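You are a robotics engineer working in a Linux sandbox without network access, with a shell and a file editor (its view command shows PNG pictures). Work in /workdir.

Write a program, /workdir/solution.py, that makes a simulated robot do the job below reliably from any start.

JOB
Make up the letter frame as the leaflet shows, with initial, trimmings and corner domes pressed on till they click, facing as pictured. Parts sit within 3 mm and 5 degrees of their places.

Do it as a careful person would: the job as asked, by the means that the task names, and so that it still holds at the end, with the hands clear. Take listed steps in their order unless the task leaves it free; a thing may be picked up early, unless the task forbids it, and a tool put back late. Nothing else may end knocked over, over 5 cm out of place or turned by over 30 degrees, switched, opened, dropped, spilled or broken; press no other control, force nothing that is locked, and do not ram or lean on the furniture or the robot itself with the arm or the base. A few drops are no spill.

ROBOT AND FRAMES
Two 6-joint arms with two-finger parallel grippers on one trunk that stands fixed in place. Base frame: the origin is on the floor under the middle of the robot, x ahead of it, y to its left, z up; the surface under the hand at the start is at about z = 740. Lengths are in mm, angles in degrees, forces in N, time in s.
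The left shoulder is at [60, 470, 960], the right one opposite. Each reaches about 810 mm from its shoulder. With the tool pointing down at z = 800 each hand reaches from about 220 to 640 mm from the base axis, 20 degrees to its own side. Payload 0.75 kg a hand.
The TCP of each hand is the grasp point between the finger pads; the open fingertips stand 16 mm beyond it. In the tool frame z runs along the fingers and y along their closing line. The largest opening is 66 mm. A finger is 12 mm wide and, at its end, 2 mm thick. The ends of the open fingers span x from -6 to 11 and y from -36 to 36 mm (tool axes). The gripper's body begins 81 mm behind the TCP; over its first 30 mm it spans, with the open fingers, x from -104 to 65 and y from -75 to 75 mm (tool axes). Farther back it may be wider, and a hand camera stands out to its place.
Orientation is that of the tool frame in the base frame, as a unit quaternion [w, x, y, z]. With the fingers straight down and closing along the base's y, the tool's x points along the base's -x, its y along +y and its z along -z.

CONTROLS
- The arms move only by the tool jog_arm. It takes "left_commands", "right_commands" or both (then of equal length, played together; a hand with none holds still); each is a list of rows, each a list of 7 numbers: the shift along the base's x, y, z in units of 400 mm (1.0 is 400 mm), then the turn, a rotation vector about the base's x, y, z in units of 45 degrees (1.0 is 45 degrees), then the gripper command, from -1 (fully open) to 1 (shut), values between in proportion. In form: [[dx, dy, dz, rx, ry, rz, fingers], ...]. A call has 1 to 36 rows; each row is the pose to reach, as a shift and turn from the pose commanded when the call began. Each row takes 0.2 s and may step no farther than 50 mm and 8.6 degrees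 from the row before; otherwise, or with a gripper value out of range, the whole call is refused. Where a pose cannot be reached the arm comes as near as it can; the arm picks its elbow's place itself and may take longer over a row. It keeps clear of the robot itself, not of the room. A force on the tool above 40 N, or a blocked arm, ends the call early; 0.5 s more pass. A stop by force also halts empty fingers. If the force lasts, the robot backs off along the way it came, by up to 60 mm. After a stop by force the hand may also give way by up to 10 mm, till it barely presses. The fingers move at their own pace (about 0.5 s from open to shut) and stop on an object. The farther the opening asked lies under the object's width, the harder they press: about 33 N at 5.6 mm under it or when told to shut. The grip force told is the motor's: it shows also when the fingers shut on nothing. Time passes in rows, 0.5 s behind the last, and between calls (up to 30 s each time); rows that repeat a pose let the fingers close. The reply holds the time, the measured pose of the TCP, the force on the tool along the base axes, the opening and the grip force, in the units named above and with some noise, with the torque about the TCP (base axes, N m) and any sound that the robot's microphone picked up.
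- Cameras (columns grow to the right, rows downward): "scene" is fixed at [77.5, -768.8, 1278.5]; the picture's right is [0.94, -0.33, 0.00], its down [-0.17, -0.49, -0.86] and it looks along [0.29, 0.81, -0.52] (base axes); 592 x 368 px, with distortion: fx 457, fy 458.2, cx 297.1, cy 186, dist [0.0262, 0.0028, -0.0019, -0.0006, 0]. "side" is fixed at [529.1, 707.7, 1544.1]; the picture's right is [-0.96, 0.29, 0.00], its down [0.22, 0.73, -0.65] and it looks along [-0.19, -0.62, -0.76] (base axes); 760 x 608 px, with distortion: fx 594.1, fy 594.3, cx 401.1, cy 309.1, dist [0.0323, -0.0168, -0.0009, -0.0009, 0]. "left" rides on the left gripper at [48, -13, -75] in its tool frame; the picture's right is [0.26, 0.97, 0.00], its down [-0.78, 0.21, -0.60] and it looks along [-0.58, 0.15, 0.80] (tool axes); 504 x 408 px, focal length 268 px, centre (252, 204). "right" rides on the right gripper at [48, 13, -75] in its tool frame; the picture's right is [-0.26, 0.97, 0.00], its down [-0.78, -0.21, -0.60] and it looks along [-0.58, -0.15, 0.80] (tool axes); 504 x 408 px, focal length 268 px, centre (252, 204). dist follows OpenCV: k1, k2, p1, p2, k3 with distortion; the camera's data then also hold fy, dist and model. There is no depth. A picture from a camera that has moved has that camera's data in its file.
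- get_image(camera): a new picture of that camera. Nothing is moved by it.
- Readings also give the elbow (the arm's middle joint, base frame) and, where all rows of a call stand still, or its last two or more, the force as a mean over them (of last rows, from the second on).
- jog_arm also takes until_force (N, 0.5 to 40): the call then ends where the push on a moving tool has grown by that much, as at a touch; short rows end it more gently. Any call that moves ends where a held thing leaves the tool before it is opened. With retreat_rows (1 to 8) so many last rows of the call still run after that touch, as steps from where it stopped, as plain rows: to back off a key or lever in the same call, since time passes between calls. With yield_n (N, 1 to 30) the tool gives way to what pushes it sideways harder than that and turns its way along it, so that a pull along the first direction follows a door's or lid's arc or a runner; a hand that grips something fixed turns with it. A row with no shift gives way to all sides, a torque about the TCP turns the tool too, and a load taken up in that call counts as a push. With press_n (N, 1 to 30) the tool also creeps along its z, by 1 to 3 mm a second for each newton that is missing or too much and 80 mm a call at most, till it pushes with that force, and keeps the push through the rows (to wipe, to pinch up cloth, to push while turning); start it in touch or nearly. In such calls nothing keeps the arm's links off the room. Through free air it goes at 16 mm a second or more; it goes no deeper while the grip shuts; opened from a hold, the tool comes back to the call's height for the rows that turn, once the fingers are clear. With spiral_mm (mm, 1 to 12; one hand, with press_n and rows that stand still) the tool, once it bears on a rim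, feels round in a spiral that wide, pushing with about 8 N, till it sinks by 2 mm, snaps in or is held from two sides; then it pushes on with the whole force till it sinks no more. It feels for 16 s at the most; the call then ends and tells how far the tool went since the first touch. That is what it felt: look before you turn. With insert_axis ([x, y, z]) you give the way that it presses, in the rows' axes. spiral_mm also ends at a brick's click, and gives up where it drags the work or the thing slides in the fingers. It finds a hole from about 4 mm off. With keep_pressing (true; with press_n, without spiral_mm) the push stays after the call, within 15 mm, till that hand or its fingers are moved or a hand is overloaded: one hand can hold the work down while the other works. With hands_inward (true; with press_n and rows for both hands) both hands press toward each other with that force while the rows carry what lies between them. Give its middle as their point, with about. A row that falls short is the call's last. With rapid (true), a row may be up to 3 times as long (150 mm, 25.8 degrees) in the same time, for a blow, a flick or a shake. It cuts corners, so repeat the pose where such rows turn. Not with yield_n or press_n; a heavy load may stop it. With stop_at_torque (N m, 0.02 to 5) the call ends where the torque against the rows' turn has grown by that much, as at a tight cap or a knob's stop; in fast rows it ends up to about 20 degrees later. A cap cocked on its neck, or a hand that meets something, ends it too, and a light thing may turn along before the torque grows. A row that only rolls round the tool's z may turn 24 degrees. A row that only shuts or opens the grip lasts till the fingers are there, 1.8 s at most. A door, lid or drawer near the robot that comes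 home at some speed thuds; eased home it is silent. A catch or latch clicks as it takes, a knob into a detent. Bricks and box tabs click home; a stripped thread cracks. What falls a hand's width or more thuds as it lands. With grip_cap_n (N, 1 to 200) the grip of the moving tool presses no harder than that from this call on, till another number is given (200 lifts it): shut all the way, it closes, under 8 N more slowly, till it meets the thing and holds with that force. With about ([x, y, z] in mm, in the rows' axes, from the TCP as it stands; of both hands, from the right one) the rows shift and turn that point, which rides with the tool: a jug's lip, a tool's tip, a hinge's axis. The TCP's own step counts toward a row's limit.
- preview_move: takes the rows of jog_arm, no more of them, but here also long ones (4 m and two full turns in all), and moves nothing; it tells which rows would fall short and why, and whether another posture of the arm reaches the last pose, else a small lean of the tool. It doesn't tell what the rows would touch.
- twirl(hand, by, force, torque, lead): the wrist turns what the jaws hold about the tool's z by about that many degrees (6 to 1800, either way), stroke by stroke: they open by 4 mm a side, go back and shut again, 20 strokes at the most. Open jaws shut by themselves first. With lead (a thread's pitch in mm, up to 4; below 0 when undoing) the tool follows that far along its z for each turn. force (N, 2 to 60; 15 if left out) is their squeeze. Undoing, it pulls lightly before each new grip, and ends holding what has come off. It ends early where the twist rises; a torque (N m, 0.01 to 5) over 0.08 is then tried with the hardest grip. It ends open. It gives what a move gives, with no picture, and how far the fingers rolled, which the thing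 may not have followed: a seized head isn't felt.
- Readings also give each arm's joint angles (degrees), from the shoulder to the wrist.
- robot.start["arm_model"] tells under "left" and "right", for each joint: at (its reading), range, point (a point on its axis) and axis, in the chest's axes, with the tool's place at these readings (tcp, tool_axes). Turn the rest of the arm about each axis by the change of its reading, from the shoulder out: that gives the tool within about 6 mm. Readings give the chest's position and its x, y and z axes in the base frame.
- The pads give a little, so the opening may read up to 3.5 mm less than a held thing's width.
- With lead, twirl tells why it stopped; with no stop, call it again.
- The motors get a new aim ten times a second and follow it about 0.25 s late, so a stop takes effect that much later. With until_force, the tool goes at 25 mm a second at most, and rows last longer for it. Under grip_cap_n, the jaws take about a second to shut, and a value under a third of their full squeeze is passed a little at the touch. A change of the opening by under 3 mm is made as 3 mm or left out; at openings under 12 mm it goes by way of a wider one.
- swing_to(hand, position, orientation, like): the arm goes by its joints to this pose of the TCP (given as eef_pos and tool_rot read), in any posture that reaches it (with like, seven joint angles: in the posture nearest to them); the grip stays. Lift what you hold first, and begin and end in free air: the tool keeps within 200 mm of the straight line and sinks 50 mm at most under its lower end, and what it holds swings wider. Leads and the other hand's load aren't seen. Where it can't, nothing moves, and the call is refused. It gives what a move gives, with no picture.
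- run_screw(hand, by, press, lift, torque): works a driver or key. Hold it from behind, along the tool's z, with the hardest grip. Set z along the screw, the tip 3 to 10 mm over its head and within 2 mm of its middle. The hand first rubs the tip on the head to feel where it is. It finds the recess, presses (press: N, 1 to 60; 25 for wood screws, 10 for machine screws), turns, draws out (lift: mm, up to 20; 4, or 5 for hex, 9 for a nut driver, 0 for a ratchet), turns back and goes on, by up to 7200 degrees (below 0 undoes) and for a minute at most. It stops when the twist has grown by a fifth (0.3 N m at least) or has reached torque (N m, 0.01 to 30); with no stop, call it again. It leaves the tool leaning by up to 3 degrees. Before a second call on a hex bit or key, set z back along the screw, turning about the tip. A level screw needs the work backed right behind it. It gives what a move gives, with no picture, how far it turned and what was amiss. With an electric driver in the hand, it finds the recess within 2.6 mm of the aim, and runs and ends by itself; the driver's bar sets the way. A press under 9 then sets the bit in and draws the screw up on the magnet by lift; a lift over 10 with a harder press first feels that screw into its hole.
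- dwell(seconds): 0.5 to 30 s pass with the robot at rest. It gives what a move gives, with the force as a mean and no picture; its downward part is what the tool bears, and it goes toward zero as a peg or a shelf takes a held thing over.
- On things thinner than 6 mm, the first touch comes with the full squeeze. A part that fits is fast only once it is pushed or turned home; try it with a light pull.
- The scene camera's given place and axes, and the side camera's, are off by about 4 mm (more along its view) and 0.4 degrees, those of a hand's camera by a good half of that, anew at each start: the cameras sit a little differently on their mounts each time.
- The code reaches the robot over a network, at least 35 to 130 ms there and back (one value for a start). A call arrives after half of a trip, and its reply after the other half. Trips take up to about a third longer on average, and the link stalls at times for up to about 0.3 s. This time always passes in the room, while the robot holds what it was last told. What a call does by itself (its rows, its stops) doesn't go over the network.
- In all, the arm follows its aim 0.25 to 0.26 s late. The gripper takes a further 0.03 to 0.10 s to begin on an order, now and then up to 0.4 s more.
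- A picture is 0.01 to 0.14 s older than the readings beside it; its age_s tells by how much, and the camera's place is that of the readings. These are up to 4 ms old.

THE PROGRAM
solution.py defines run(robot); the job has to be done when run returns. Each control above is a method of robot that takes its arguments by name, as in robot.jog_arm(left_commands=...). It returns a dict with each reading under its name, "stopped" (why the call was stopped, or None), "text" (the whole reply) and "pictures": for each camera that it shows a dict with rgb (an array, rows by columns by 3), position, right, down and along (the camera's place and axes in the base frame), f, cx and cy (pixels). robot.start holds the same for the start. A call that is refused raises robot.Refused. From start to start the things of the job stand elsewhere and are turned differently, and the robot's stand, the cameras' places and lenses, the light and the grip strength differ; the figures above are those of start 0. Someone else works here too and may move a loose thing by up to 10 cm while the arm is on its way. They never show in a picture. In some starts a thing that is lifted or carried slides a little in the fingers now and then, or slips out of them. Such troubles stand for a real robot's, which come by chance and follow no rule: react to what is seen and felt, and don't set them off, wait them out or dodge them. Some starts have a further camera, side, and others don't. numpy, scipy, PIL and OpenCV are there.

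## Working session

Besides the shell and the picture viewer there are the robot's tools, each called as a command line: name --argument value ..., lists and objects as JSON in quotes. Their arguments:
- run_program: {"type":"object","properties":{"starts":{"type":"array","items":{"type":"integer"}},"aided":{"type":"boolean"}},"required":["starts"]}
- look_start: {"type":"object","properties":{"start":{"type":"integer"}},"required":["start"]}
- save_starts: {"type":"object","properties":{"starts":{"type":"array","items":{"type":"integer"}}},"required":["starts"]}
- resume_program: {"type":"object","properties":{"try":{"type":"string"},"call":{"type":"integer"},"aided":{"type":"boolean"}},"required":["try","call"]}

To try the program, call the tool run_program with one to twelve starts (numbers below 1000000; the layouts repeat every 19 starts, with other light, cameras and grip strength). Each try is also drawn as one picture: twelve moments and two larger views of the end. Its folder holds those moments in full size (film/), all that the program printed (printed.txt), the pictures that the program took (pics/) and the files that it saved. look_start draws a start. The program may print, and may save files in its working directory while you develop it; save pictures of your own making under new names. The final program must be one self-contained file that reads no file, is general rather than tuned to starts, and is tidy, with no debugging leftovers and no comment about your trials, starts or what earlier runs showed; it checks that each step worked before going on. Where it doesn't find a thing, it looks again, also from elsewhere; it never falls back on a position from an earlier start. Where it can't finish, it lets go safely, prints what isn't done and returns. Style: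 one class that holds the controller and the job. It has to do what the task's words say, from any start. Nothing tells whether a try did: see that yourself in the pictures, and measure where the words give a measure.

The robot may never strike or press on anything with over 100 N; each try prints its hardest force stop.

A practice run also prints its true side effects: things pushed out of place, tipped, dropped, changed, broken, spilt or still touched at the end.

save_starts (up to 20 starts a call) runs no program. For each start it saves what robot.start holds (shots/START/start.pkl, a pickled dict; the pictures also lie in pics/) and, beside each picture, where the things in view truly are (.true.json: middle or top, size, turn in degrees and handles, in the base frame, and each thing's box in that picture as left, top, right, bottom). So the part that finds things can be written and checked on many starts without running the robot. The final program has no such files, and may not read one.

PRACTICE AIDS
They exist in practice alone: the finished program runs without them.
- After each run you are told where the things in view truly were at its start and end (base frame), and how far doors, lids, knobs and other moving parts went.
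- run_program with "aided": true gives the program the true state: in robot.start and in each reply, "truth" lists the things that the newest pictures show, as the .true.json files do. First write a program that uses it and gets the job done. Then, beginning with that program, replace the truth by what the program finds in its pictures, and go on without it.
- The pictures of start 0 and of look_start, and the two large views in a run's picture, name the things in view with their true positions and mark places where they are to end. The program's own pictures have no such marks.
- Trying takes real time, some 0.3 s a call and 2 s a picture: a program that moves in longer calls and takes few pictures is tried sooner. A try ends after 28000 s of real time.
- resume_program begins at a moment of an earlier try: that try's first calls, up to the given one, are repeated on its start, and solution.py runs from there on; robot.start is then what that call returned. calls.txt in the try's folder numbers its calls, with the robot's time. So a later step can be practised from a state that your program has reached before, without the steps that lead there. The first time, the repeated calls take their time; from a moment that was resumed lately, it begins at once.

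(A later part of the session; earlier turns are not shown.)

```bash
cd /workdir/src; cat d_motion.py; cat ../mk.sh
```

```text
class FrameMaker:
    """Drives both arms, keeps track of the parts and does the job."""

    TRIES = 12    # picks for one step

    def __init__(self, robot):
        self.robot = robot
        self.now = robot.start
        self.errors = {hand: np.zeros(30) for hand in HANDS}
        self.aim = {hand: self.readings(hand) for hand in HANDS}
        self.drag = {hand: np.zeros(6) for hand in HANDS}
        self.opening = {hand: FULL_OPENING for hand in HANDS}
        self.green = {hand: None for hand in HANDS}
        self.open_view = {}
        self.active = None
        self.board = flat(500, 0, BOARD_TOP, -90)
        self.tray = self.riser = None
        self.right_limit = -np.inf
        self.sightings = []
        self.fingertips = {}
        self.parts = [Record(kind=KINDS[name], pose=None, done=False, suspect=name == 'card', askew=False,
                             regrips=0, bad_grips=[]) for name, *_ in STEPS]
        self.doubts = []
        self.surveys = 0
        self.held = None
        self.clicks = 0

    # ------------------------------------------------------------ moving the arms

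    def readings(self, hand):
        """The joint angles, sharpened with the reading of the tool's pose."""
        joints = np.array(self.now[f'{hand}_joint angles'])[[0, 1, 3, 4, 5, 6]] * JOINT_SIGNS[hand]
        read = shift(*self.now[f'{hand}_eef_pos'])
        read[:3, :3] = Rotation.from_quat(np.roll(self.now[f'{hand}_tool_rot'], -1)).as_matrix()
        pose, rates = forward(hand, joints), jacobian(hand, joints)
        rows = np.vstack([np.radians(rates[:3]) / .07, rates[3:] / .08, np.eye(6) / .05])
        gaps = np.r_[(read - pose)[:3, 3] / .07, rotation_between(pose, read) / .08, np.zeros(6)]
        return joints + np.linalg.lstsq(rows, gaps, rcond=None)[0]

    def tool(self, hand, joints=None):
        """Where the tool truly is now, or would be at these readings."""
        joints = self.readings(hand) if joints is None else joints
        return forward(hand, joints + joint_error(hand, joints, self.errors[hand]))

    def joints_for(self, hand, pose):
        """The readings at which the tool truly has this pose."""
        joints, errors = backward(hand, pose), self.errors[hand]
        return joints - joint_error(hand, joints - joint_error(hand, joints, errors), errors)

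    def note(self, reply):
        self.now = reply
        heard = ' '.join(line for line in reply['text'].splitlines() if line.startswith('heard'))
        self.clicks += 'snap' in heard or 'click' in heard

    def swing(self, hand, joints):
        """Sets the command outright; rows can only move it from where it stands."""
        pose = forward(hand, joints)
        quaternion = np.roll(Rotation.from_matrix(pose[:3, :3]).as_quat(), 1)
        like = np.insert(joints * JOINT_SIGNS[hand], 2, 0)
        self.note(self.robot.swing_to(hand=hand, position=pose[:3, 3].tolist(),
                                      orientation=quaternion.tolist(), like=like.tolist()))
        self.aim[hand] = np.array(joints, float)

    def play(self, hand, path, opening=None, **options):
        """Commands the joints along a path; raises if the robot stops on the way."""
        if opening is not None:
            self.opening[hand] = float(np.clip(opening, 0, FULL_OPENING))
        steps, last = [], self.aim[hand]
        for joints in np.minimum(path, JOINT_CEILING):
            before, after = forward(hand, last), forward(hand, joints)
            count = int(max(norm((after - before)[:3, 3]) / 40, norm(rotation_between(before, after)) / 7,
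                            abs(joints - last).max() / 7)) + 1
            steps.extend(np.linspace(last, joints, count + 1)[1:])
            last = joints
        for first in range(0, len(steps), 36):
            chunk = np.array(steps[first:first + 36])
            origin, poses = forward(hand, self.aim[hand]), forward(hand, chunk)
            rows = np.c_[(poses - origin)[:, :3, 3] / 400, rotation_between(origin, poses) / 45,
                         np.full(len(chunk), 1 - 2 * self.opening[hand] / FULL_OPENING)]
            self.note(self.robot.jog_arm(**{f'{hand}_commands': rows.tolist()}, **options))
            self.aim[hand] = chunk[-1]
            if self.now['stopped']:
                self.aim[hand] = self.readings(hand)
                raise InterruptedError(f"the {hand} arm was stopped: {self.now['stopped']}")

    def set_fingers(self, hand, opening, **options):
        self.play(hand, [self.aim[hand]] * 6, opening, **options)

    def floor_for_travel(self, points):
        """Least height for a travelling hand: over the table, the robot's stand and the next kit."""
        stand = np.clip(2 * (215 - points[..., 0]), 0, 65)
        neighbour = np.clip(2 * (self.right_limit + 25 - points[..., 1]), 0, 50)
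        return self.board[2, 3] + CARRY_HEIGHT + np.maximum(stand, neighbour)

    def past_leaflet(self, points):
        """How far points lie beyond a plane in front of the leaflet, which leans back."""
        return points[..., 0] - self.board[0, 3] - 115 - .47 * (points[..., 2] - self.board[2, 3] + 8)

    def travel(self, hand, pose, opening=None):
        """Goes by the joints to a pose in free air, lifted and drawn back wherever it must be."""
        if self.active not in (None, hand):
            self.park(self.active)
        self.active = hand
        start, end = self.readings(hand), self.joints_for(hand, pose)
        path = np.linspace(start, end, int(abs(end - start).max() / 3.5) + 2)
        points = hand_points(hand, FULL_OPENING)
        if self.held and self.held.hand == hand:
            points = np.vstack([points, moved(self.held.pose, self.held.part.kind.corners)])
        for _ in range(3):
            world = moved(self.tool(hand, path), points)
            detour = np.c_[-np.maximum(self.past_leaflet(world).max(1), 0), np.zeros(len(path)),
                           np.maximum((self.floor_for_travel(world) - world[..., 2]).max(1), 0)]
            path[:, :3] = arm_joints(hand, joint_frames(hand, path)[4][:, :3, 3] + detour)
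        path = np.vstack([path, end, end])
        self.play(hand, path + play_of_joints(hand, path)[0], opening)
        middle, width = play_of_joints(hand, end)
        if (abs(self.readings(hand) - end) > width + 1).any():
            self.swing(hand, end + middle)

    def glide(self, hand, pose, step=15, opening=None):
        """Goes straight to a pose nearby, leading each joint by its friction."""
        start, joints = self.tool(hand), self.readings(hand)
        offset, rotation = (pose - start)[:3, 3], rotation_between(start, pose)
        count = int(max(norm(offset) / step, norm(rotation) / 5)) + 1
        path = []
        for share in np.arange(1, count + 1) / count:
            between = screw(np.r_[0, 0, 0, rotation * share]) @ start
            between[:3, 3] = start[:3, 3] + offset * share
            target = self.joints_for(hand, between)
            self.drag[hand] = np.clip((target - joints) * count / .1, -1, 1)
            middle, width = play_of_joints(hand, target)
            lead = middle + self.drag[hand] * width
            path += [target + lead] if path else [joints + lead, target + lead]
            joints = target
        self.play(hand, path + path[-1:], opening)

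    def rise(self, hand, height, step=8):
        self.glide(hand, shift(z=height) @ self.tool(hand), step)

    def nudge(self, hand, step):
        """Turns joints by a small step, first taking up the friction of those that reverse."""
        drag, width = np.sign(step), play_of_joints(hand, self.aim[hand])[1]
        self.play(hand, [self.aim[hand] + step + (drag - self.drag[hand]) * width] * 2)
        self.drag[hand] = drag

    def settle(self, hand, point, goal, tolerance, headroom=0):
        """Brings a tool point to a goal or, with headroom, on to the shoulder's arc above it."""
        start = self.aim[hand]
        for tries in range(16):
            rates = np.radians(jacobian(hand, self.readings(hand), point)[:3, :3])
            level = rates - np.outer(rates[:, 1], rates[2] / rates[2, 1])
            gap = goal - spot_of(self.tool(hand), point)
            aside = norm(gap - rates[:, 1] * gap[2] / rates[2, 1])
            slack = 1 + tries / 8
            there = aside < slack * tolerance and (headroom or abs(gap[2]) < slack * .7)
            if there or abs(self.aim[hand] - start).max() > 4:
                break
            step = np.clip(np.linalg.solve(rates, gap), -2, 2)
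            step[norm(level * step, axis=0) < .6 * tolerance] = 0
            climb = gap[2] - rates[2, 2] * step[2]
            if headroom:
                climb = climb + headroom + 1.5 if -climb < headroom else 0
            step[1] = climb / rates[2, 1] if abs(climb) > .5 else 0
            self.nudge(hand, np.r_[.85 * step, 0, 0, 0])

    def lower_onto(self, hand, pose, point):
        """Brings the tool down to a pose with one of its points exactly in place; the shoulder goes last."""
        goal = spot_of(pose, point)
        outward = (goal - SHOULDER[hand])[:2]
        self.glide(hand, shift(z=9) @ pose, 8)
        self.glide(hand, shift(*1.5 * outward / norm(outward), 5) @ pose, 4)
        self.settle(hand, point, goal, .4, headroom=2)
        rate = np.radians(jacobian(hand, self.readings(hand), point)[2, 1])
        self.nudge(hand, np.array([0, (goal - spot_of(self.tool(hand), point))[2] / rate, 0, 0, 0, 0]))

    def bear_down(self, hand, point, forces, floor, pivots=(), depth=0):
        """Pushes a tool point straight down with each force in turn, following what gives way.

        A force is given with the height that the point must have come under before it is used.
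        If it sticks after sinking by a depth, the tool sways about each pivot in turn, for a second hole
        to find its peg. Ends at a click or at the floor, eases off, and gives the height that was reached.
        """
        rest, clicks, top = self.aim[hand], self.clicks, spot_of(self.tool(hand), point)[2]
        rates = jacobian(hand, self.readings(hand), point)
        down = np.degrees(np.linalg.solve(rates, [0, 0, -1, 0, 0, 0]))
        lead = (np.clip(down / .02, -1, 1) - self.drag[hand]) * play_of_joints(hand, rest)[1]

        def command(force):
            sunk = max(top - height, 0)
            return rest + down * sunk + lead * min(sunk / 3, 1) - force * rates[2] / STIFFNESS

        def push(force):
            nonlocal height
            moving = True
            while moving and self.clicks == clicks and height > floor and self.now[f'{hand}_ft_force'][2] < 35:
                self.play(hand, [command(force)] * 2)
                before, height = height, spot_of(self.tool(hand), point)[2]
                moving = before - height > .6

        height = top
        for force, entry in forces:
            if height < entry:
                push(force)
        for pivot, angle in product(pivots, (2, -2, 3.5, -3.5)):
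            if floor + 2.5 < height < top - depth + .5:
                spin = np.linalg.solve(jacobian(hand, self.readings(hand), pivot), [0, 0, 0, 0, 0, 1])
                self.play(hand, command(6) + np.outer(angle * np.sin(np.linspace(0, np.pi, 14)), spin))
                push(6)
                self.trace('swayed', angle, height - floor)
        self.play(hand, [command(0), command(-4)])
        return height

    def park(self, hand):
        self.travel(hand, shift(290, 400 * SIDE[hand], 900) @ pointing(-10 * SIDE[hand], 0))
        self.active = None

    def look(self, hand):
        """A picture from the hand's camera, taken once the arm has come to rest."""
        for _ in range(8):
            before = self.readings(hand)
            self.note(self.robot.dwell(seconds=.5))
            if abs(self.readings(hand) - before).max() < .15:
                break
        picture = self.robot.get_image(camera=hand)['pictures'][hand]
        mount = camera_mount(hand, self.errors[hand])
        view = make_view(picture, self.tool(hand) @ mount, mount, self.now[f'{hand}_gripper_width'])
        view.green = self.green[hand]
        return view

    # ------------------------------------------------------------ calibration

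    def find_board(self):
        """Finds the board roughly, with a fixed camera or else from above with a hand."""
        found = []
        for camera in self.robot.start['pictures']:
            if camera not in HANDS:
                found.append(board_in(make_view(self.robot.get_image(camera=camera)['pictures'][camera])))
        for hand, x in product(HANDS, (440, 360, 500)):
            if found and min(misfit for misfit, _ in found) < .3:
                break
            self.travel(hand, shift(x, 100 * SIDE[hand], 950) @ pointing(-45 * SIDE[hand], 0))
            found.append(board_in(self.look(hand)))
            self.park(hand)
        misfit, board = min(found, key=lambda pair: pair[0])
        if misfit > 1:
            raise RuntimeError('the board was not found')
        self.board = board

    def calibration_poses(self, hand, view):
        """Poses that show many pegs, each as unlike those before it as can be; the highest first."""
        x, y, z, heading, tilt = np.array(list(product(
            range(-150, 31, 45), range(-60, 151, 42), (55, 100), range(-180, 180, 20), (0, 20, 40)))).T
        middle = self.board[:3, 3]
        poses = shift(middle[0] + x, middle[1] + y * SIDE[hand], middle[2] + z) @ pointing(heading, tilt)
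        joints = backward(hand, poses)
        world = moved(poses, hand_points(hand, FULL_OPENING))
        free = (self.past_leaflet(world).max(1) < -20) & (world[..., 2] > self.floor_for_travel(world)).all(1)
        cameras = Record(**{**vars(view), 'pose': poses @ CAMERA_MOUNT[hand]})
        pegs = moved(self.board, PEGS)
        rays = cameras.pose[:, None, :3, 3] - pegs
        shown = sample(cv2.erode(view.clear, np.ones((15, 15))), project(cameras, pegs)) > 0
        shown = (shown & (rays[..., 2] > .42 * norm(rays, axis=-1))).sum(1)
        usable = free & (strain(joints) < 2) & (shown >= 7)
        poses, joints = poses[usable], joints[usable] * [2, 2, 1, .7, 1, .7]
        chosen = np.argmax((shown + z / 20 - tilt / 10)[usable])
        distance = np.full(len(poses), np.inf)
        while distance[chosen] > 0:
            yield poses[chosen]
            distance = np.minimum(distance, norm(joints - joints[chosen], axis=1))
            chosen = distance.argmax()

    def calibrate(self, hand):
        """Learns an arm's joint errors and its camera's mount from pictures of the pegs."""
        self.open_view[hand], good, greens, views = self.look(hand), 0, [], []
        for tries, pose in enumerate(self.calibration_poses(hand, self.open_view[hand])):
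            if good >= 12 or tries >= 26:
                break
            self.travel(hand, pose)
            view = self.look(hand)
            views.append(view)
            numbers, pixels = match_pegs(view, self.board, 60 if good < 3 else 25)
            if len(set(numbers)) >= (5 if good else 7):
                self.sightings.append(Record(hand=hand, joints=self.readings(hand), numbers=numbers,
                                             pixels=pixels, focal=view.focal, centre=view.centre))
                self.adjust_calibration()
                good = sum(seen.hand == hand for seen in self.sightings)
                felt = project(view, moved(self.board, np.vstack([circle(30, 0), circle(60, 0)])))
                greens.extend(sample(view.image, felt)[sample(view.clear, felt) > 0])
        if good < 6:
            raise RuntimeError(f'the {hand} camera does not make out the pegs')
        self.green[hand] = np.median(greens, 0)
        for _ in range(2):
            self.fingertips[hand] = Record(pixels=fingertips_in(views, camera_mount(hand, self.errors[hand])),
                                           focal=view.focal, centre=view.centre)
            self.adjust_calibration()

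    def adjust_calibration(self):
        """Fits both arms and the board to all sightings; drops one that doesn't agree."""
        x, y, z = self.board[:3, 3]
        start = np.r_[self.errors['left'], self.errors['right'], x, y, z, yaw_of(self.board)]

        def misses(values):
            pegs, result = moved(flat(*values[60:]), PEGS), {}
            for hand, errors in zip(HANDS, values[:60].reshape(2, 30)):
                own = [index for index, seen in enumerate(self.sightings) if seen.hand == hand]
                joints = np.reshape([self.sightings[index].joints for index in own], (-1, 6))
                for index, pose in zip(own, camera_pose(hand, joints, errors)):
                    seen = self.sightings[index]
                    result[index] = project(Record(pose=pose, **vars(seen)), pegs[seen.numbers]) - seen.pixels
            return [result[index].ravel() for index in sorted(result)]

        def residuals(values, softness):
            miss = np.concatenate(misses(values)) / .35
            errors = dict(zip(HANDS, values[:60].reshape(2, 30)))
            tips = [project(Record(pose=camera_mount(hand, errors[hand]), **vars(seen)), OPEN_TIPS) - seen.pixels
                    for hand, seen in self.fingertips.items()]
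            return np.r_[miss / (1 + softness * miss ** 2) ** .25, np.ravel(tips) / .25,
                         values[:60] / np.tile(ERROR_SPREAD, 2), (values[62] - BOARD_TOP) / .3]

        values = least_squares(residuals, start, args=(0,), max_nfev=6).x
        values = least_squares(residuals, values, args=(.25,), max_nfev=12).x
        misfits = [np.percentile(abs(miss), 70) for miss in misses(values)]
        if max(misfits) > 2.5:
            del self.sightings[int(np.argmax(misfits))]
            values = least_squares(residuals, start, args=(.25,)).x if self.sightings else start
        self.errors = dict(zip(HANDS, values[:60].reshape(2, 30)))
        self.board = flat(*values[60:])

    def prepare(self):
        for hand in HANDS:
            pose = shift(290, 400 * SIDE[hand], 940) @ pointing(-10 * SIDE[hand], 0)
            self.swing(hand, backward(hand, pose))
        self.find_board()
        for hand in HANDS:
            self.calibrate(hand)

#!/bin/bash
# mk.sh [experiment]: builds solution.py
cd /workdir/src
if [ -z "$1" ]; then cat a_head.py b_kit.py c_vision.py d_motion.py e_job.py z_run.py > ../solution.py
else cat a_head.py b_kit.py c_vision.py d_motion.py $(ls e_job.py 2>/dev/null) dev.py $1 > ../solution.py; fi
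cat a_head.py b_kit.py c_vision.py d_motion.py $(ls e_job.py 2>/dev/null) > ../lib.py
```

```bash
cd /workdir/src; sed -n 1,330p e_job.py
```

```text
    # ------------------------------------------------------------ finding the parts

    def look_at(self, points, distance, headings=range(0, 360, 15), unlike=()):
        """A picture of some points, from as steeply above and with as little strain as can be.

        Given earlier views, it is taken by the same hand from another side than those.
        """
        heading, tilt = np.array(list(product(headings, range(-15, 50, 10)))).T
        middle, choices = points.mean(0), []
        for hand in HANDS:
            centre = spot_of(CAMERA_MOUNT[hand], distance * np.array([0, -.366, .93]))
            poses = shift(*middle) @ turn(2, heading) @ turn(1, 180 - tilt) @ shift(*-centre)
            lowest = moved(poses, hand_points(hand, FULL_OPENING))
            poses = shift(z=np.maximum((self.floor_for_travel(lowest) - lowest[..., 2]).max(1), 0)) @ poses
            cameras = Record(**{**vars(self.open_view[hand]), 'pose': poses @ CAMERA_MOUNT[hand]})
            shown = sample(cv2.erode(cameras.clear, np.ones((21, 21))), project(cameras, points)).mean(1)
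            world = moved(poses, hand_points(hand, FULL_OPENING))
            beyond = np.maximum(self.past_leaflet(world), 170 - world[..., 0]).max(1)
            costs = (strain(backward(hand, poses)) + 15 * (1 - shown) + ((tilt + 10) / 25) ** 2
                     + np.maximum(beyond, 0) / 3 + (hand != self.active) * (1 + 6 * len(unlike)))
            for other in unlike:
                rays = [(pose[..., :3, 3] - middle) / distance for pose in (cameras.pose, other.pose)]
                costs += 10 * np.exp(-(norm(rays[0] - rays[1], axis=1) / .6) ** 2)
            choices.append((costs.min(), hand, poses[costs.argmin()]))
        _, hand, pose = min(choices, key=lambda choice: choice[0])
        self.travel(hand, pose, FULL_OPENING)
        return self.look(hand)

    def close_view(self, kind, pose, unlike=()):
        return self.look_at(moved(pose, kind.corners), 130 + .6 * kind.size, unlike=unlike)

    def level_at(self, x, y):
        """Height of the fitted card, the board, the tray's floor or the table at a spot."""
        card = [(CARD, self.parts[0].pose)] if self.parts[0].done else []
        for shape, pose in card + [(BOARD, self.board), (TRAY.shape, self.tray)]:
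            *half, top = shape.solids[0].max(0)
            if (abs(spot_of(inverse(pose), (x, y, 0))[:2]) < half).all():
                return pose[2, 3] + top
        return TABLE_TOP

    def lying(self, kind, x, y, yaw):
        """The pose of a part that lies level at a spot; the card may lie on its riser."""
        raised = kind.shape is CARD and self.riser is not None and norm(self.riser[:2, 3] - [x, y]) < 20
        return flat(x, y, RISER_TOP if raised else self.level_at(x, y), yaw)

    def table_chart(self, views, corner, cells, pitch):
        chart = mosaic(views, corner, cells, pitch)
        paint(chart.free, corner, pitch, TABLE, self.board, 1)
        return chart

    def plausible(self, chart, kind):
        """Weights for where a kind may lie: left of the next kit, small parts mostly in the tray,
        and less so where it was sought in vain."""
        x, y = np.moveaxis(chart.grid, -1, 0)
        weights = np.float32(y > self.right_limit) * chart.free
        if kind.size < 60:
            weights *= .6 * (x < self.board[0, 3] + 120)
            paint(weights, chart.corner, chart.pitch, TRAY.shape, self.tray, 1)
        for doubted, spot in self.doubts:
            if doubted is kind:
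                weights[norm(chart.grid - spot, axis=-1) < 15] *= .7
        return weights

    def survey(self, sought=None):
        """Looks the whole table over, each time from other places; tells whether all loose parts show."""
        variant, views = self.surveys % 3, []
        self.surveys += 1
        for u, v in ((-340, -165), (-340, 20), (-115, -165), (-115, 0), (115, 0), (115, -165), (330, -165), (330, 20)):
            spot = spot_of(self.board, (u, v - 15 * variant, 0))
            headings = np.arange(-20, 21, 10) - np.sign(spot[1]) * 25 * variant
            views.append(self.look_at(moved(shift(*spot), circle(20, 0)), 320 - 30 * variant, headings=headings))
        chart = self.table_chart(views, MAP_CORNER, tuple(MAP_SIZE // 2), 2.)
        _, x, y, yaw = best_match(chart, TRAY)
        self.tray = flat(x, y, TRAY_FLOOR, yaw)
        self.right_limit = moved(self.tray, TRAY_RIM.solids[0])[:, 1].min() - 10
        return self.share_out(chart, sought)

    def share_out(self, chart, sought):
        """Gives each loose part its best patch, the sought kind and then the clearest first."""
        queue, complete = [], True
        for part in self.parts:
            if part.done:
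                strike_out(chart, part)
            else:
                queue.append((np.inf, part))
        while queue:
            _, part = queue.pop(0)
            score, x, y, yaw = best_match(chart, part.kind, self.plausible(chart, part.kind))
            evidence = score * np.sqrt(part.kind.size) * (1.5 if part.kind is sought else 1)
            if queue and evidence < queue[0][0]:
                queue = [(min(bound, evidence) if other.kind is part.kind else bound, other) for bound, other in queue]
                queue = sorted([(evidence, part)] + queue, key=lambda entry: -entry[0])
            elif score > .13:
                part.pose = self.lying(part.kind, x, y, yaw)
                strike_out(chart, part)
            else:
                complete = False
        return complete

    def find_near(self, view, part):
        """The best level pose of a part in a view of where it was thought to lie, and its score."""
        kind, expected = part.kind, part.pose[:2, 3]
        reach = 110 + kind.size / 2
        chart = self.table_chart([view], expected - reach, (int(reach / .75),) * 2, 1.5)
        near = norm(chart.grid - expected, axis=-1) < 20
        for other in self.parts:
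            if other is not part and other.pose is not None:
                strike_out(chart, other)
        if kind.size > 150:
            paint(chart.free, chart.corner, chart.pitch, kind.shape, part.pose, 1)
        match, x, y, yaw = best_match(chart, kind, np.where(near, 1, .7 * self.plausible(chart, kind)))
        if match < .1:
            (x, y), yaw = expected, yaw_of(part.pose)
        pose, score = measure(view, kind, self.lying(kind, x, y, yaw))
        self.trace('inspect', kind.name, match, score, pose[:3, 3], yaw_of(pose), pose[:2, 3] - expected)
        return pose, score

    def inspect(self, part):
        """Looks closely at a loose part, from several sides if it may lie askew; tells whether it was measured."""
        kind, part.askew = part.kind, False
        for _ in range(3):
            expected, views = part.pose, [self.close_view(kind, part.pose)]
            part.pose, score = self.find_near(views[0], part)
            if norm((part.pose - expected)[:2, 3]) < 20:
                break
        if score > .58 and not part.suspect:
            return True
        for _ in range(2):
            views.append(self.close_view(kind, part.pose, views))
        pose, agreement = measure_askew(views, kind, part.pose)
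        level = flat(*pose[:3, 3], yaw_of(pose))
        if kind.shape is CARD and self.riser is None and abs(pose[2, 3] - RISER_TOP) < 3:
            self.riser = shift(z=RISER_TOP - pose[2, 3]) @ level
            part.pose, score = self.riser, 0
        lowest = moved(pose, kind.corners)[:, 2].min() - part.pose[2, 3]
        self.trace('askew', agreement, pose[:3, 3], slope_of(pose), lowest)
        upright = best_fit(views, kind.shape, NEARBY @ part.pose, [3, 3, 1.5, 1, 1, 6])[1]
        self.trace('upright', upright)
        if agreement > max(.5, upright + .04) and (slope_of(pose) > min(12, 500 / kind.size) or lowest > 3):
            part.pose, part.askew = pose, True
            return True
        part.pose, score = max([(part.pose, score)] + [self.find_near(view, part) for view in views[1:]],
                               key=lambda fit: fit[1])
        if score < .5:
            self.doubts.append((kind, part.pose[:2, 3]))
        return score >= .5

    # ------------------------------------------------------------ choosing grips

    def fittings(self):
        """The pegs and pins of the board, and the parts that are in their places, in board axes."""
        pegs = [peg_shape(u, v, 11 if z > 5 else 7) for u, v, z in PEGS]
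        pins = [peg_shape(u, v, 19, 2.5) for u, v in PINS]
        placed = [part for part in self.parts if part.done]
        return joined(pegs + pins + [part.kind.shape for part in placed],
                      [np.eye(4)] * len(pegs + pins) + [inverse(self.board) @ part.pose for part in placed])

    def relief(self, part):
        """Height charts of all but one part, widened a little and widened by a safe margin."""
        x, y = np.mgrid[:MAP_SIZE[0], :MAP_SIZE[1]] + MAP_CORNER[:, None, None]
        leaflet = max(self.board[0, 3] + 122, moved(part.pose, part.kind.corners)[:, 0].max() + 25)
        chart = np.float32(TABLE_TOP + np.maximum.reduce([(x - leaflet) / .47, 92 * (x < 171),
                                                          85 * (y < self.right_limit - 10), 0 * x]))
        things = [(TRAY_RIM, self.tray), (TRAY.shape, self.tray), (HOLDERS, self.board), (BOARD, self.board),
                  (RISER, self.riser), (self.fittings(), self.board)]
        things += [(other.kind.shape, other.pose) for other in self.parts if other is not part and not other.done]
        for shape, pose in things:
            if pose is not None:
                paint(chart, MAP_CORNER, 1, shape, pose)
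        return [cv2.dilate(chart, cv2.getStructuringElement(cv2.MORPH_ELLIPSE, (size, size))) for size in (3, 11)]

    def grips_for(self, part):
        """Tool poses in a part's axes, with their widths and what each costs in itself."""
        kind = part.kind
        u, v, widest, width, toll, rough, heading, tilt, roll = np.array(
            [(*spot, width, toll, number >= len(kind.grips), *angles)
             for number, (spot, width, headings, tilts, toll) in enumerate(kind.grips + kind.rough_grips)
             for angles in product(headings, range(-115, 156, 10) if part.askew else tilts, kind.rolls)]).T
        usual = np.clip(tilt, -25, 65)
        clearance = max(kind.clearance, self.level_at(*part.pose[:2, 3]) - part.pose[2, 3] + .7)
        height = np.maximum(clearance, widest - 9) + tip_drop(usual) - width / 2 * np.sin(np.radians(abs(roll)))
        ahead = np.maximum(widest - height, 0) * np.tan(np.radians(usual))
        poses = flat(u, v, height, heading) @ shift(ahead) @ turn(0, roll) @ pointing(0, tilt)
        costs = toll + (np.hypot(u, v) / 45) ** 2 + abs(roll) * .8
        if part.askew:
            costs += ((part.pose @ poses)[:, 2, 1] / .2) ** 2
        else:
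            costs += (tilt / np.where(tilt > 0, 30, 20)) ** 2
        for bad in part.bad_grips:
            costs += 4 * np.exp(-(norm(rotation_between(poses, bad), axis=1) / 12) ** 2)
        return Record(poses=poses, widths=width, costs=costs, rough=rough)

    def grip_costs(self, hand, grips, pose, relief, margin):
        """What each grip costs at a pose of the part, by the arm's strain and by what is in the way."""
        tools = pose @ grips.poses
        costs = np.maximum(strain(backward(hand, tools)), strain(backward(hand, shift(z=35) @ tools)))
        near_limit = (costs > 3) & (costs < 130)
        if near_limit.any():
            costs[near_limit] = np.maximum(*[strain(self.joints_for(hand, shift(z=z) @ tools[near_limit])) for z in (0, 35)])
        for width in set(grips.widths[costs < 100]):
            chosen = (costs < 100) & (grips.widths == width)
            points = hand_points(hand, min(width + margin, FULL_OPENING))
            world = moved(tools[chosen], points)
            heights = world[..., 2] - 5 * (points[:, 2] < -30)
            hard, soft = ((sample(chart, world[..., 1::-1] - MAP_CORNER[::-1]) - heights).max(1) for chart in relief)
            costs[chosen] += 100 * (hard > 1.5) + np.clip(soft - 1.5, 0, 2)
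            near_stand = (world[..., 0].min(1) < 215) & (hard <= 1.5)
            if near_stand.any():
                drop = world[near_stand, :, 2].min(1) - self.level_at(*pose[:2, 3]) + 2
                gap = stand_gap(hand, self.joints_for(hand, shift(z=-drop) @ tools[chosen][near_stand]))
                costs[np.flatnonzero(chosen)[near_stand]] += np.maximum(16 - gap, 0) * 1.5 + 60 * (gap < 4)
        return costs

    def costs_at(self, grips, pose, relief, margin):
        return np.array([self.grip_costs(hand, grips, pose, relief, margin) for hand in HANDS])

    def best_move(self, grips, costs):
        """The cheapest hand and grip, given what they cost at the ends of a move."""
        side, number = np.unravel_index((costs + grips.costs).argmin(), costs.shape)
        return Record(cost=costs[side, number] + grips.costs[number], hand=HANDS[side], grip=grips.poses[number],
                      width=grips.widths[number], rest=None)

    def resting_places(self, part, relief):
        """Level poses in which a part may be put down: where it lies, or between the arms."""
        kind = part.kind
        grid = moved(self.board, level_loop(list(product(range(-195, 196, 15), range(-200, 1, 10))), 0))
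        grid[:, 2] = TABLE_TOP
        spots = [self.lying(kind, *part.pose[:2, 3], 0)[:3, 3]]
        footprint = np.vstack([kind.corners * share for share in np.linspace(0, 1.1, 12)])
        footprint = np.unique(np.round(footprint[:, :2] / 4), axis=0) * 4
        yaws = yaw_of(self.board) + np.arange(0, 360, 15 if kind.size > 50 else 30)
        taken = []
        for spot in spots + sorted(grid, key=lambda spot: np.hypot(spot[0] - 60, abs(spot[1]) + 470)):
            if len(taken) < 6 and all(norm(spot - other) > 28 for other in taken):
                poses = flat(*spot, yaws)
                under = sample(relief[1], moved(poses, level_loop(footprint, 0))[..., 1::-1] - MAP_CORNER[::-1])
                free = under.max(1) < spot[2] + .5
                if spot[2] == RISER_TOP:
                    free &= abs(wrapped(yaws - yaw_of(self.riser), 180)) < 25
                if free.any():
                    taken.append(spot)
                    yield from poses[free]

    def endings(self, kind, place, early):
        """Ways on to the pegs: upright or leaning, and guided all the way or let go early."""
        for yaw, lean in product(range(0, 360, kind.period or 30), kind.leans):
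            if early or lean == 0 or (abs(lean) <= 12 and not kind.clicks):
                leaning = turn(2, -yaw) @ kind.hinge @ turn(0, lean) @ inverse(kind.hinge) @ turn(2, yaw)
                yield Record(place=place @ turn(2, yaw), lean=leaning, early=early, toll=(lean / 5) ** 2 + 3 * (lean != 0) + 8 * early,
                             height=kind.peg - 4 if early else 1.5 + abs(lean) / 5)

    def plan(self, part, place):
        """The next move: to the part's place if one grip serves for both ends, or else to a resting place."""
        relief, grips = self.relief(part), self.grips_for(part)
        taking, endings = self.costs_at(grips, part.pose, relief, 14), []
        for early in (False, True):
            if not any((ending.costs + grips.costs).min() < 12 for ending in endings):
                for ending in self.endings(part.kind, place, early):
                    pose = self.board @ ending.place @ shift(z=ending.height) @ ending.lean
                    ending.costs = self.costs_at(grips, pose, relief, 6) + ending.toll + 40 * grips.rough
                    endings.append(ending)
        setting = np.min([ending.costs for ending in endings], 0)
        ending = min(endings, key=lambda ending: (taking + ending.costs + grips.costs).min())
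        best = self.best_move(grips, taking + ending.costs + 1000 * part.askew)
        best.ending, toll = ending, 4 + 4 * part.regrips
        for rest in self.resting_places(part, relief) if best.cost > toll + 1 else []:
            there = self.costs_at(grips, rest, relief, 14)
            move = self.best_move(grips, taking + there)
            move.rest = rest
            if not part.askew:
                move.cost += toll + self.best_move(grips, there + setting).cost
            best = min(best, move, key=lambda move: move.cost)
        return best

    # ------------------------------------------------------------ handling

    def pick_up(self, part, move):
        """Finds a part from just above it, feels its support and grips it; tells whether it is held."""
        hand, kind, opening = move.hand, part.kind, min(move.width + 14, FULL_OPENING)
        self.travel(hand, shift(z=33) @ part.pose @ move.grip, opening)
        view = self.look(hand)
        if part.askew:
            pose, score = best_fit([view], kind.shape, NEARBY @ part.pose, [3, 3, .01, .01, .01, .01], shift(*part.pose[:3, 3]))
            self.trace('above', hand, score, (pose - part.pose)[:2, 3])
            pose = pose if score > .45 else part.pose
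            self.lower_onto(hand, pose @ move.grip, PINCH)
            return self.grip(part, move, pose)
        pose, score = locate(view, kind, part.pose, 3)
        self.trace('above', hand, score, (pose - part.pose)[:2, 3], wrapped(yaw_of(pose) - yaw_of(part.pose)))
        if score < .35 or norm((pose - part.pose)[:2, 3]) > 8:
            return False
        rise = self.feel_level(hand, pose @ move.grip, self.level_at(*pose[:2, 3]), opening)
        self.trace('rise', rise)
        if abs(rise) > 5.5:
            self.rise(hand, 35)
            return False
        return self.grip(part, move, locate(view, kind, shift(z=rise) @ pose, 2)[0])

    def grip(self, part, move, pose):
        """Shuts the fingers on a part, follows how that moves it, and lifts it; tells whether it is held."""
        hand, kind, opening = move.hand, part.kind, self.opening[move.hand]
        self.glide(hand, pose @ move.grip, 4)
        self.settle(hand, PINCH, spot_of(pose @ move.grip, PINCH), .6)
        view = self.look(hand)
        if kind.size < 60 and not part.askew:
            seen, score = locate(view, kind, pose, 1)
            self.trace('between', score, (seen - pose)[:2, 3], rotation_between(pose, seen)[2])
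            if score > .5 and (norm((seen - pose)[:2, 3]) > 1.5 or norm(rotation_between(pose, seen)) > 1.5):
                pose = seen
        edges = traced(view, kind.shape, pose)
        self.set_fingers(hand, 0, grip_cap_n=kind.squeeze)
        view = self.look(hand)
        tool, width = self.tool(hand), self.now[f'{hand}_gripper_width']
        centred = shift(*-(inverse(tool) @ pose @ move.grip)[1, 3] * tool[:3, 1]) @ pose
        gripped, score = follow(view, edges, centred, [1.3, .7, 1.05, .01, .01, kind.swivel], pinch_frame(tool))
        self.trace('shut', width, score, (inverse(pinch_frame(tool)) @ (gripped - centred))[:3, 3], wrapped(yaw_of(gripped) - yaw_of(pose)))
        if not (width > .6 * move.width if part.askew else abs(width - move.width) < 3 and score > .36):
            self.let_go(hand, opening)
            return False
        in_tool = inverse(tool) @ (gripped if score > .36 else centred)
        self.held = Record(hand=hand, part=part, pose=in_tool, first_pose=in_tool, width=width,
                           edges=traced(view, kind.shape, tool @ in_tool))
        self.rise(hand, 12 + 10 * part.askew, 4)
        return True

    def feel_level(self, hand, tool, level, opening):
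        """Touches the support with the open fingertips; gives how much higher it is than was thought."""
        tips = np.vstack([finger_points(opening, side)[:6] for side in (1, -1)])
        lowest = moved(tool, tips)[:, 2]
        tip = tips[lowest < lowest.min() + .3].mean(0)
```

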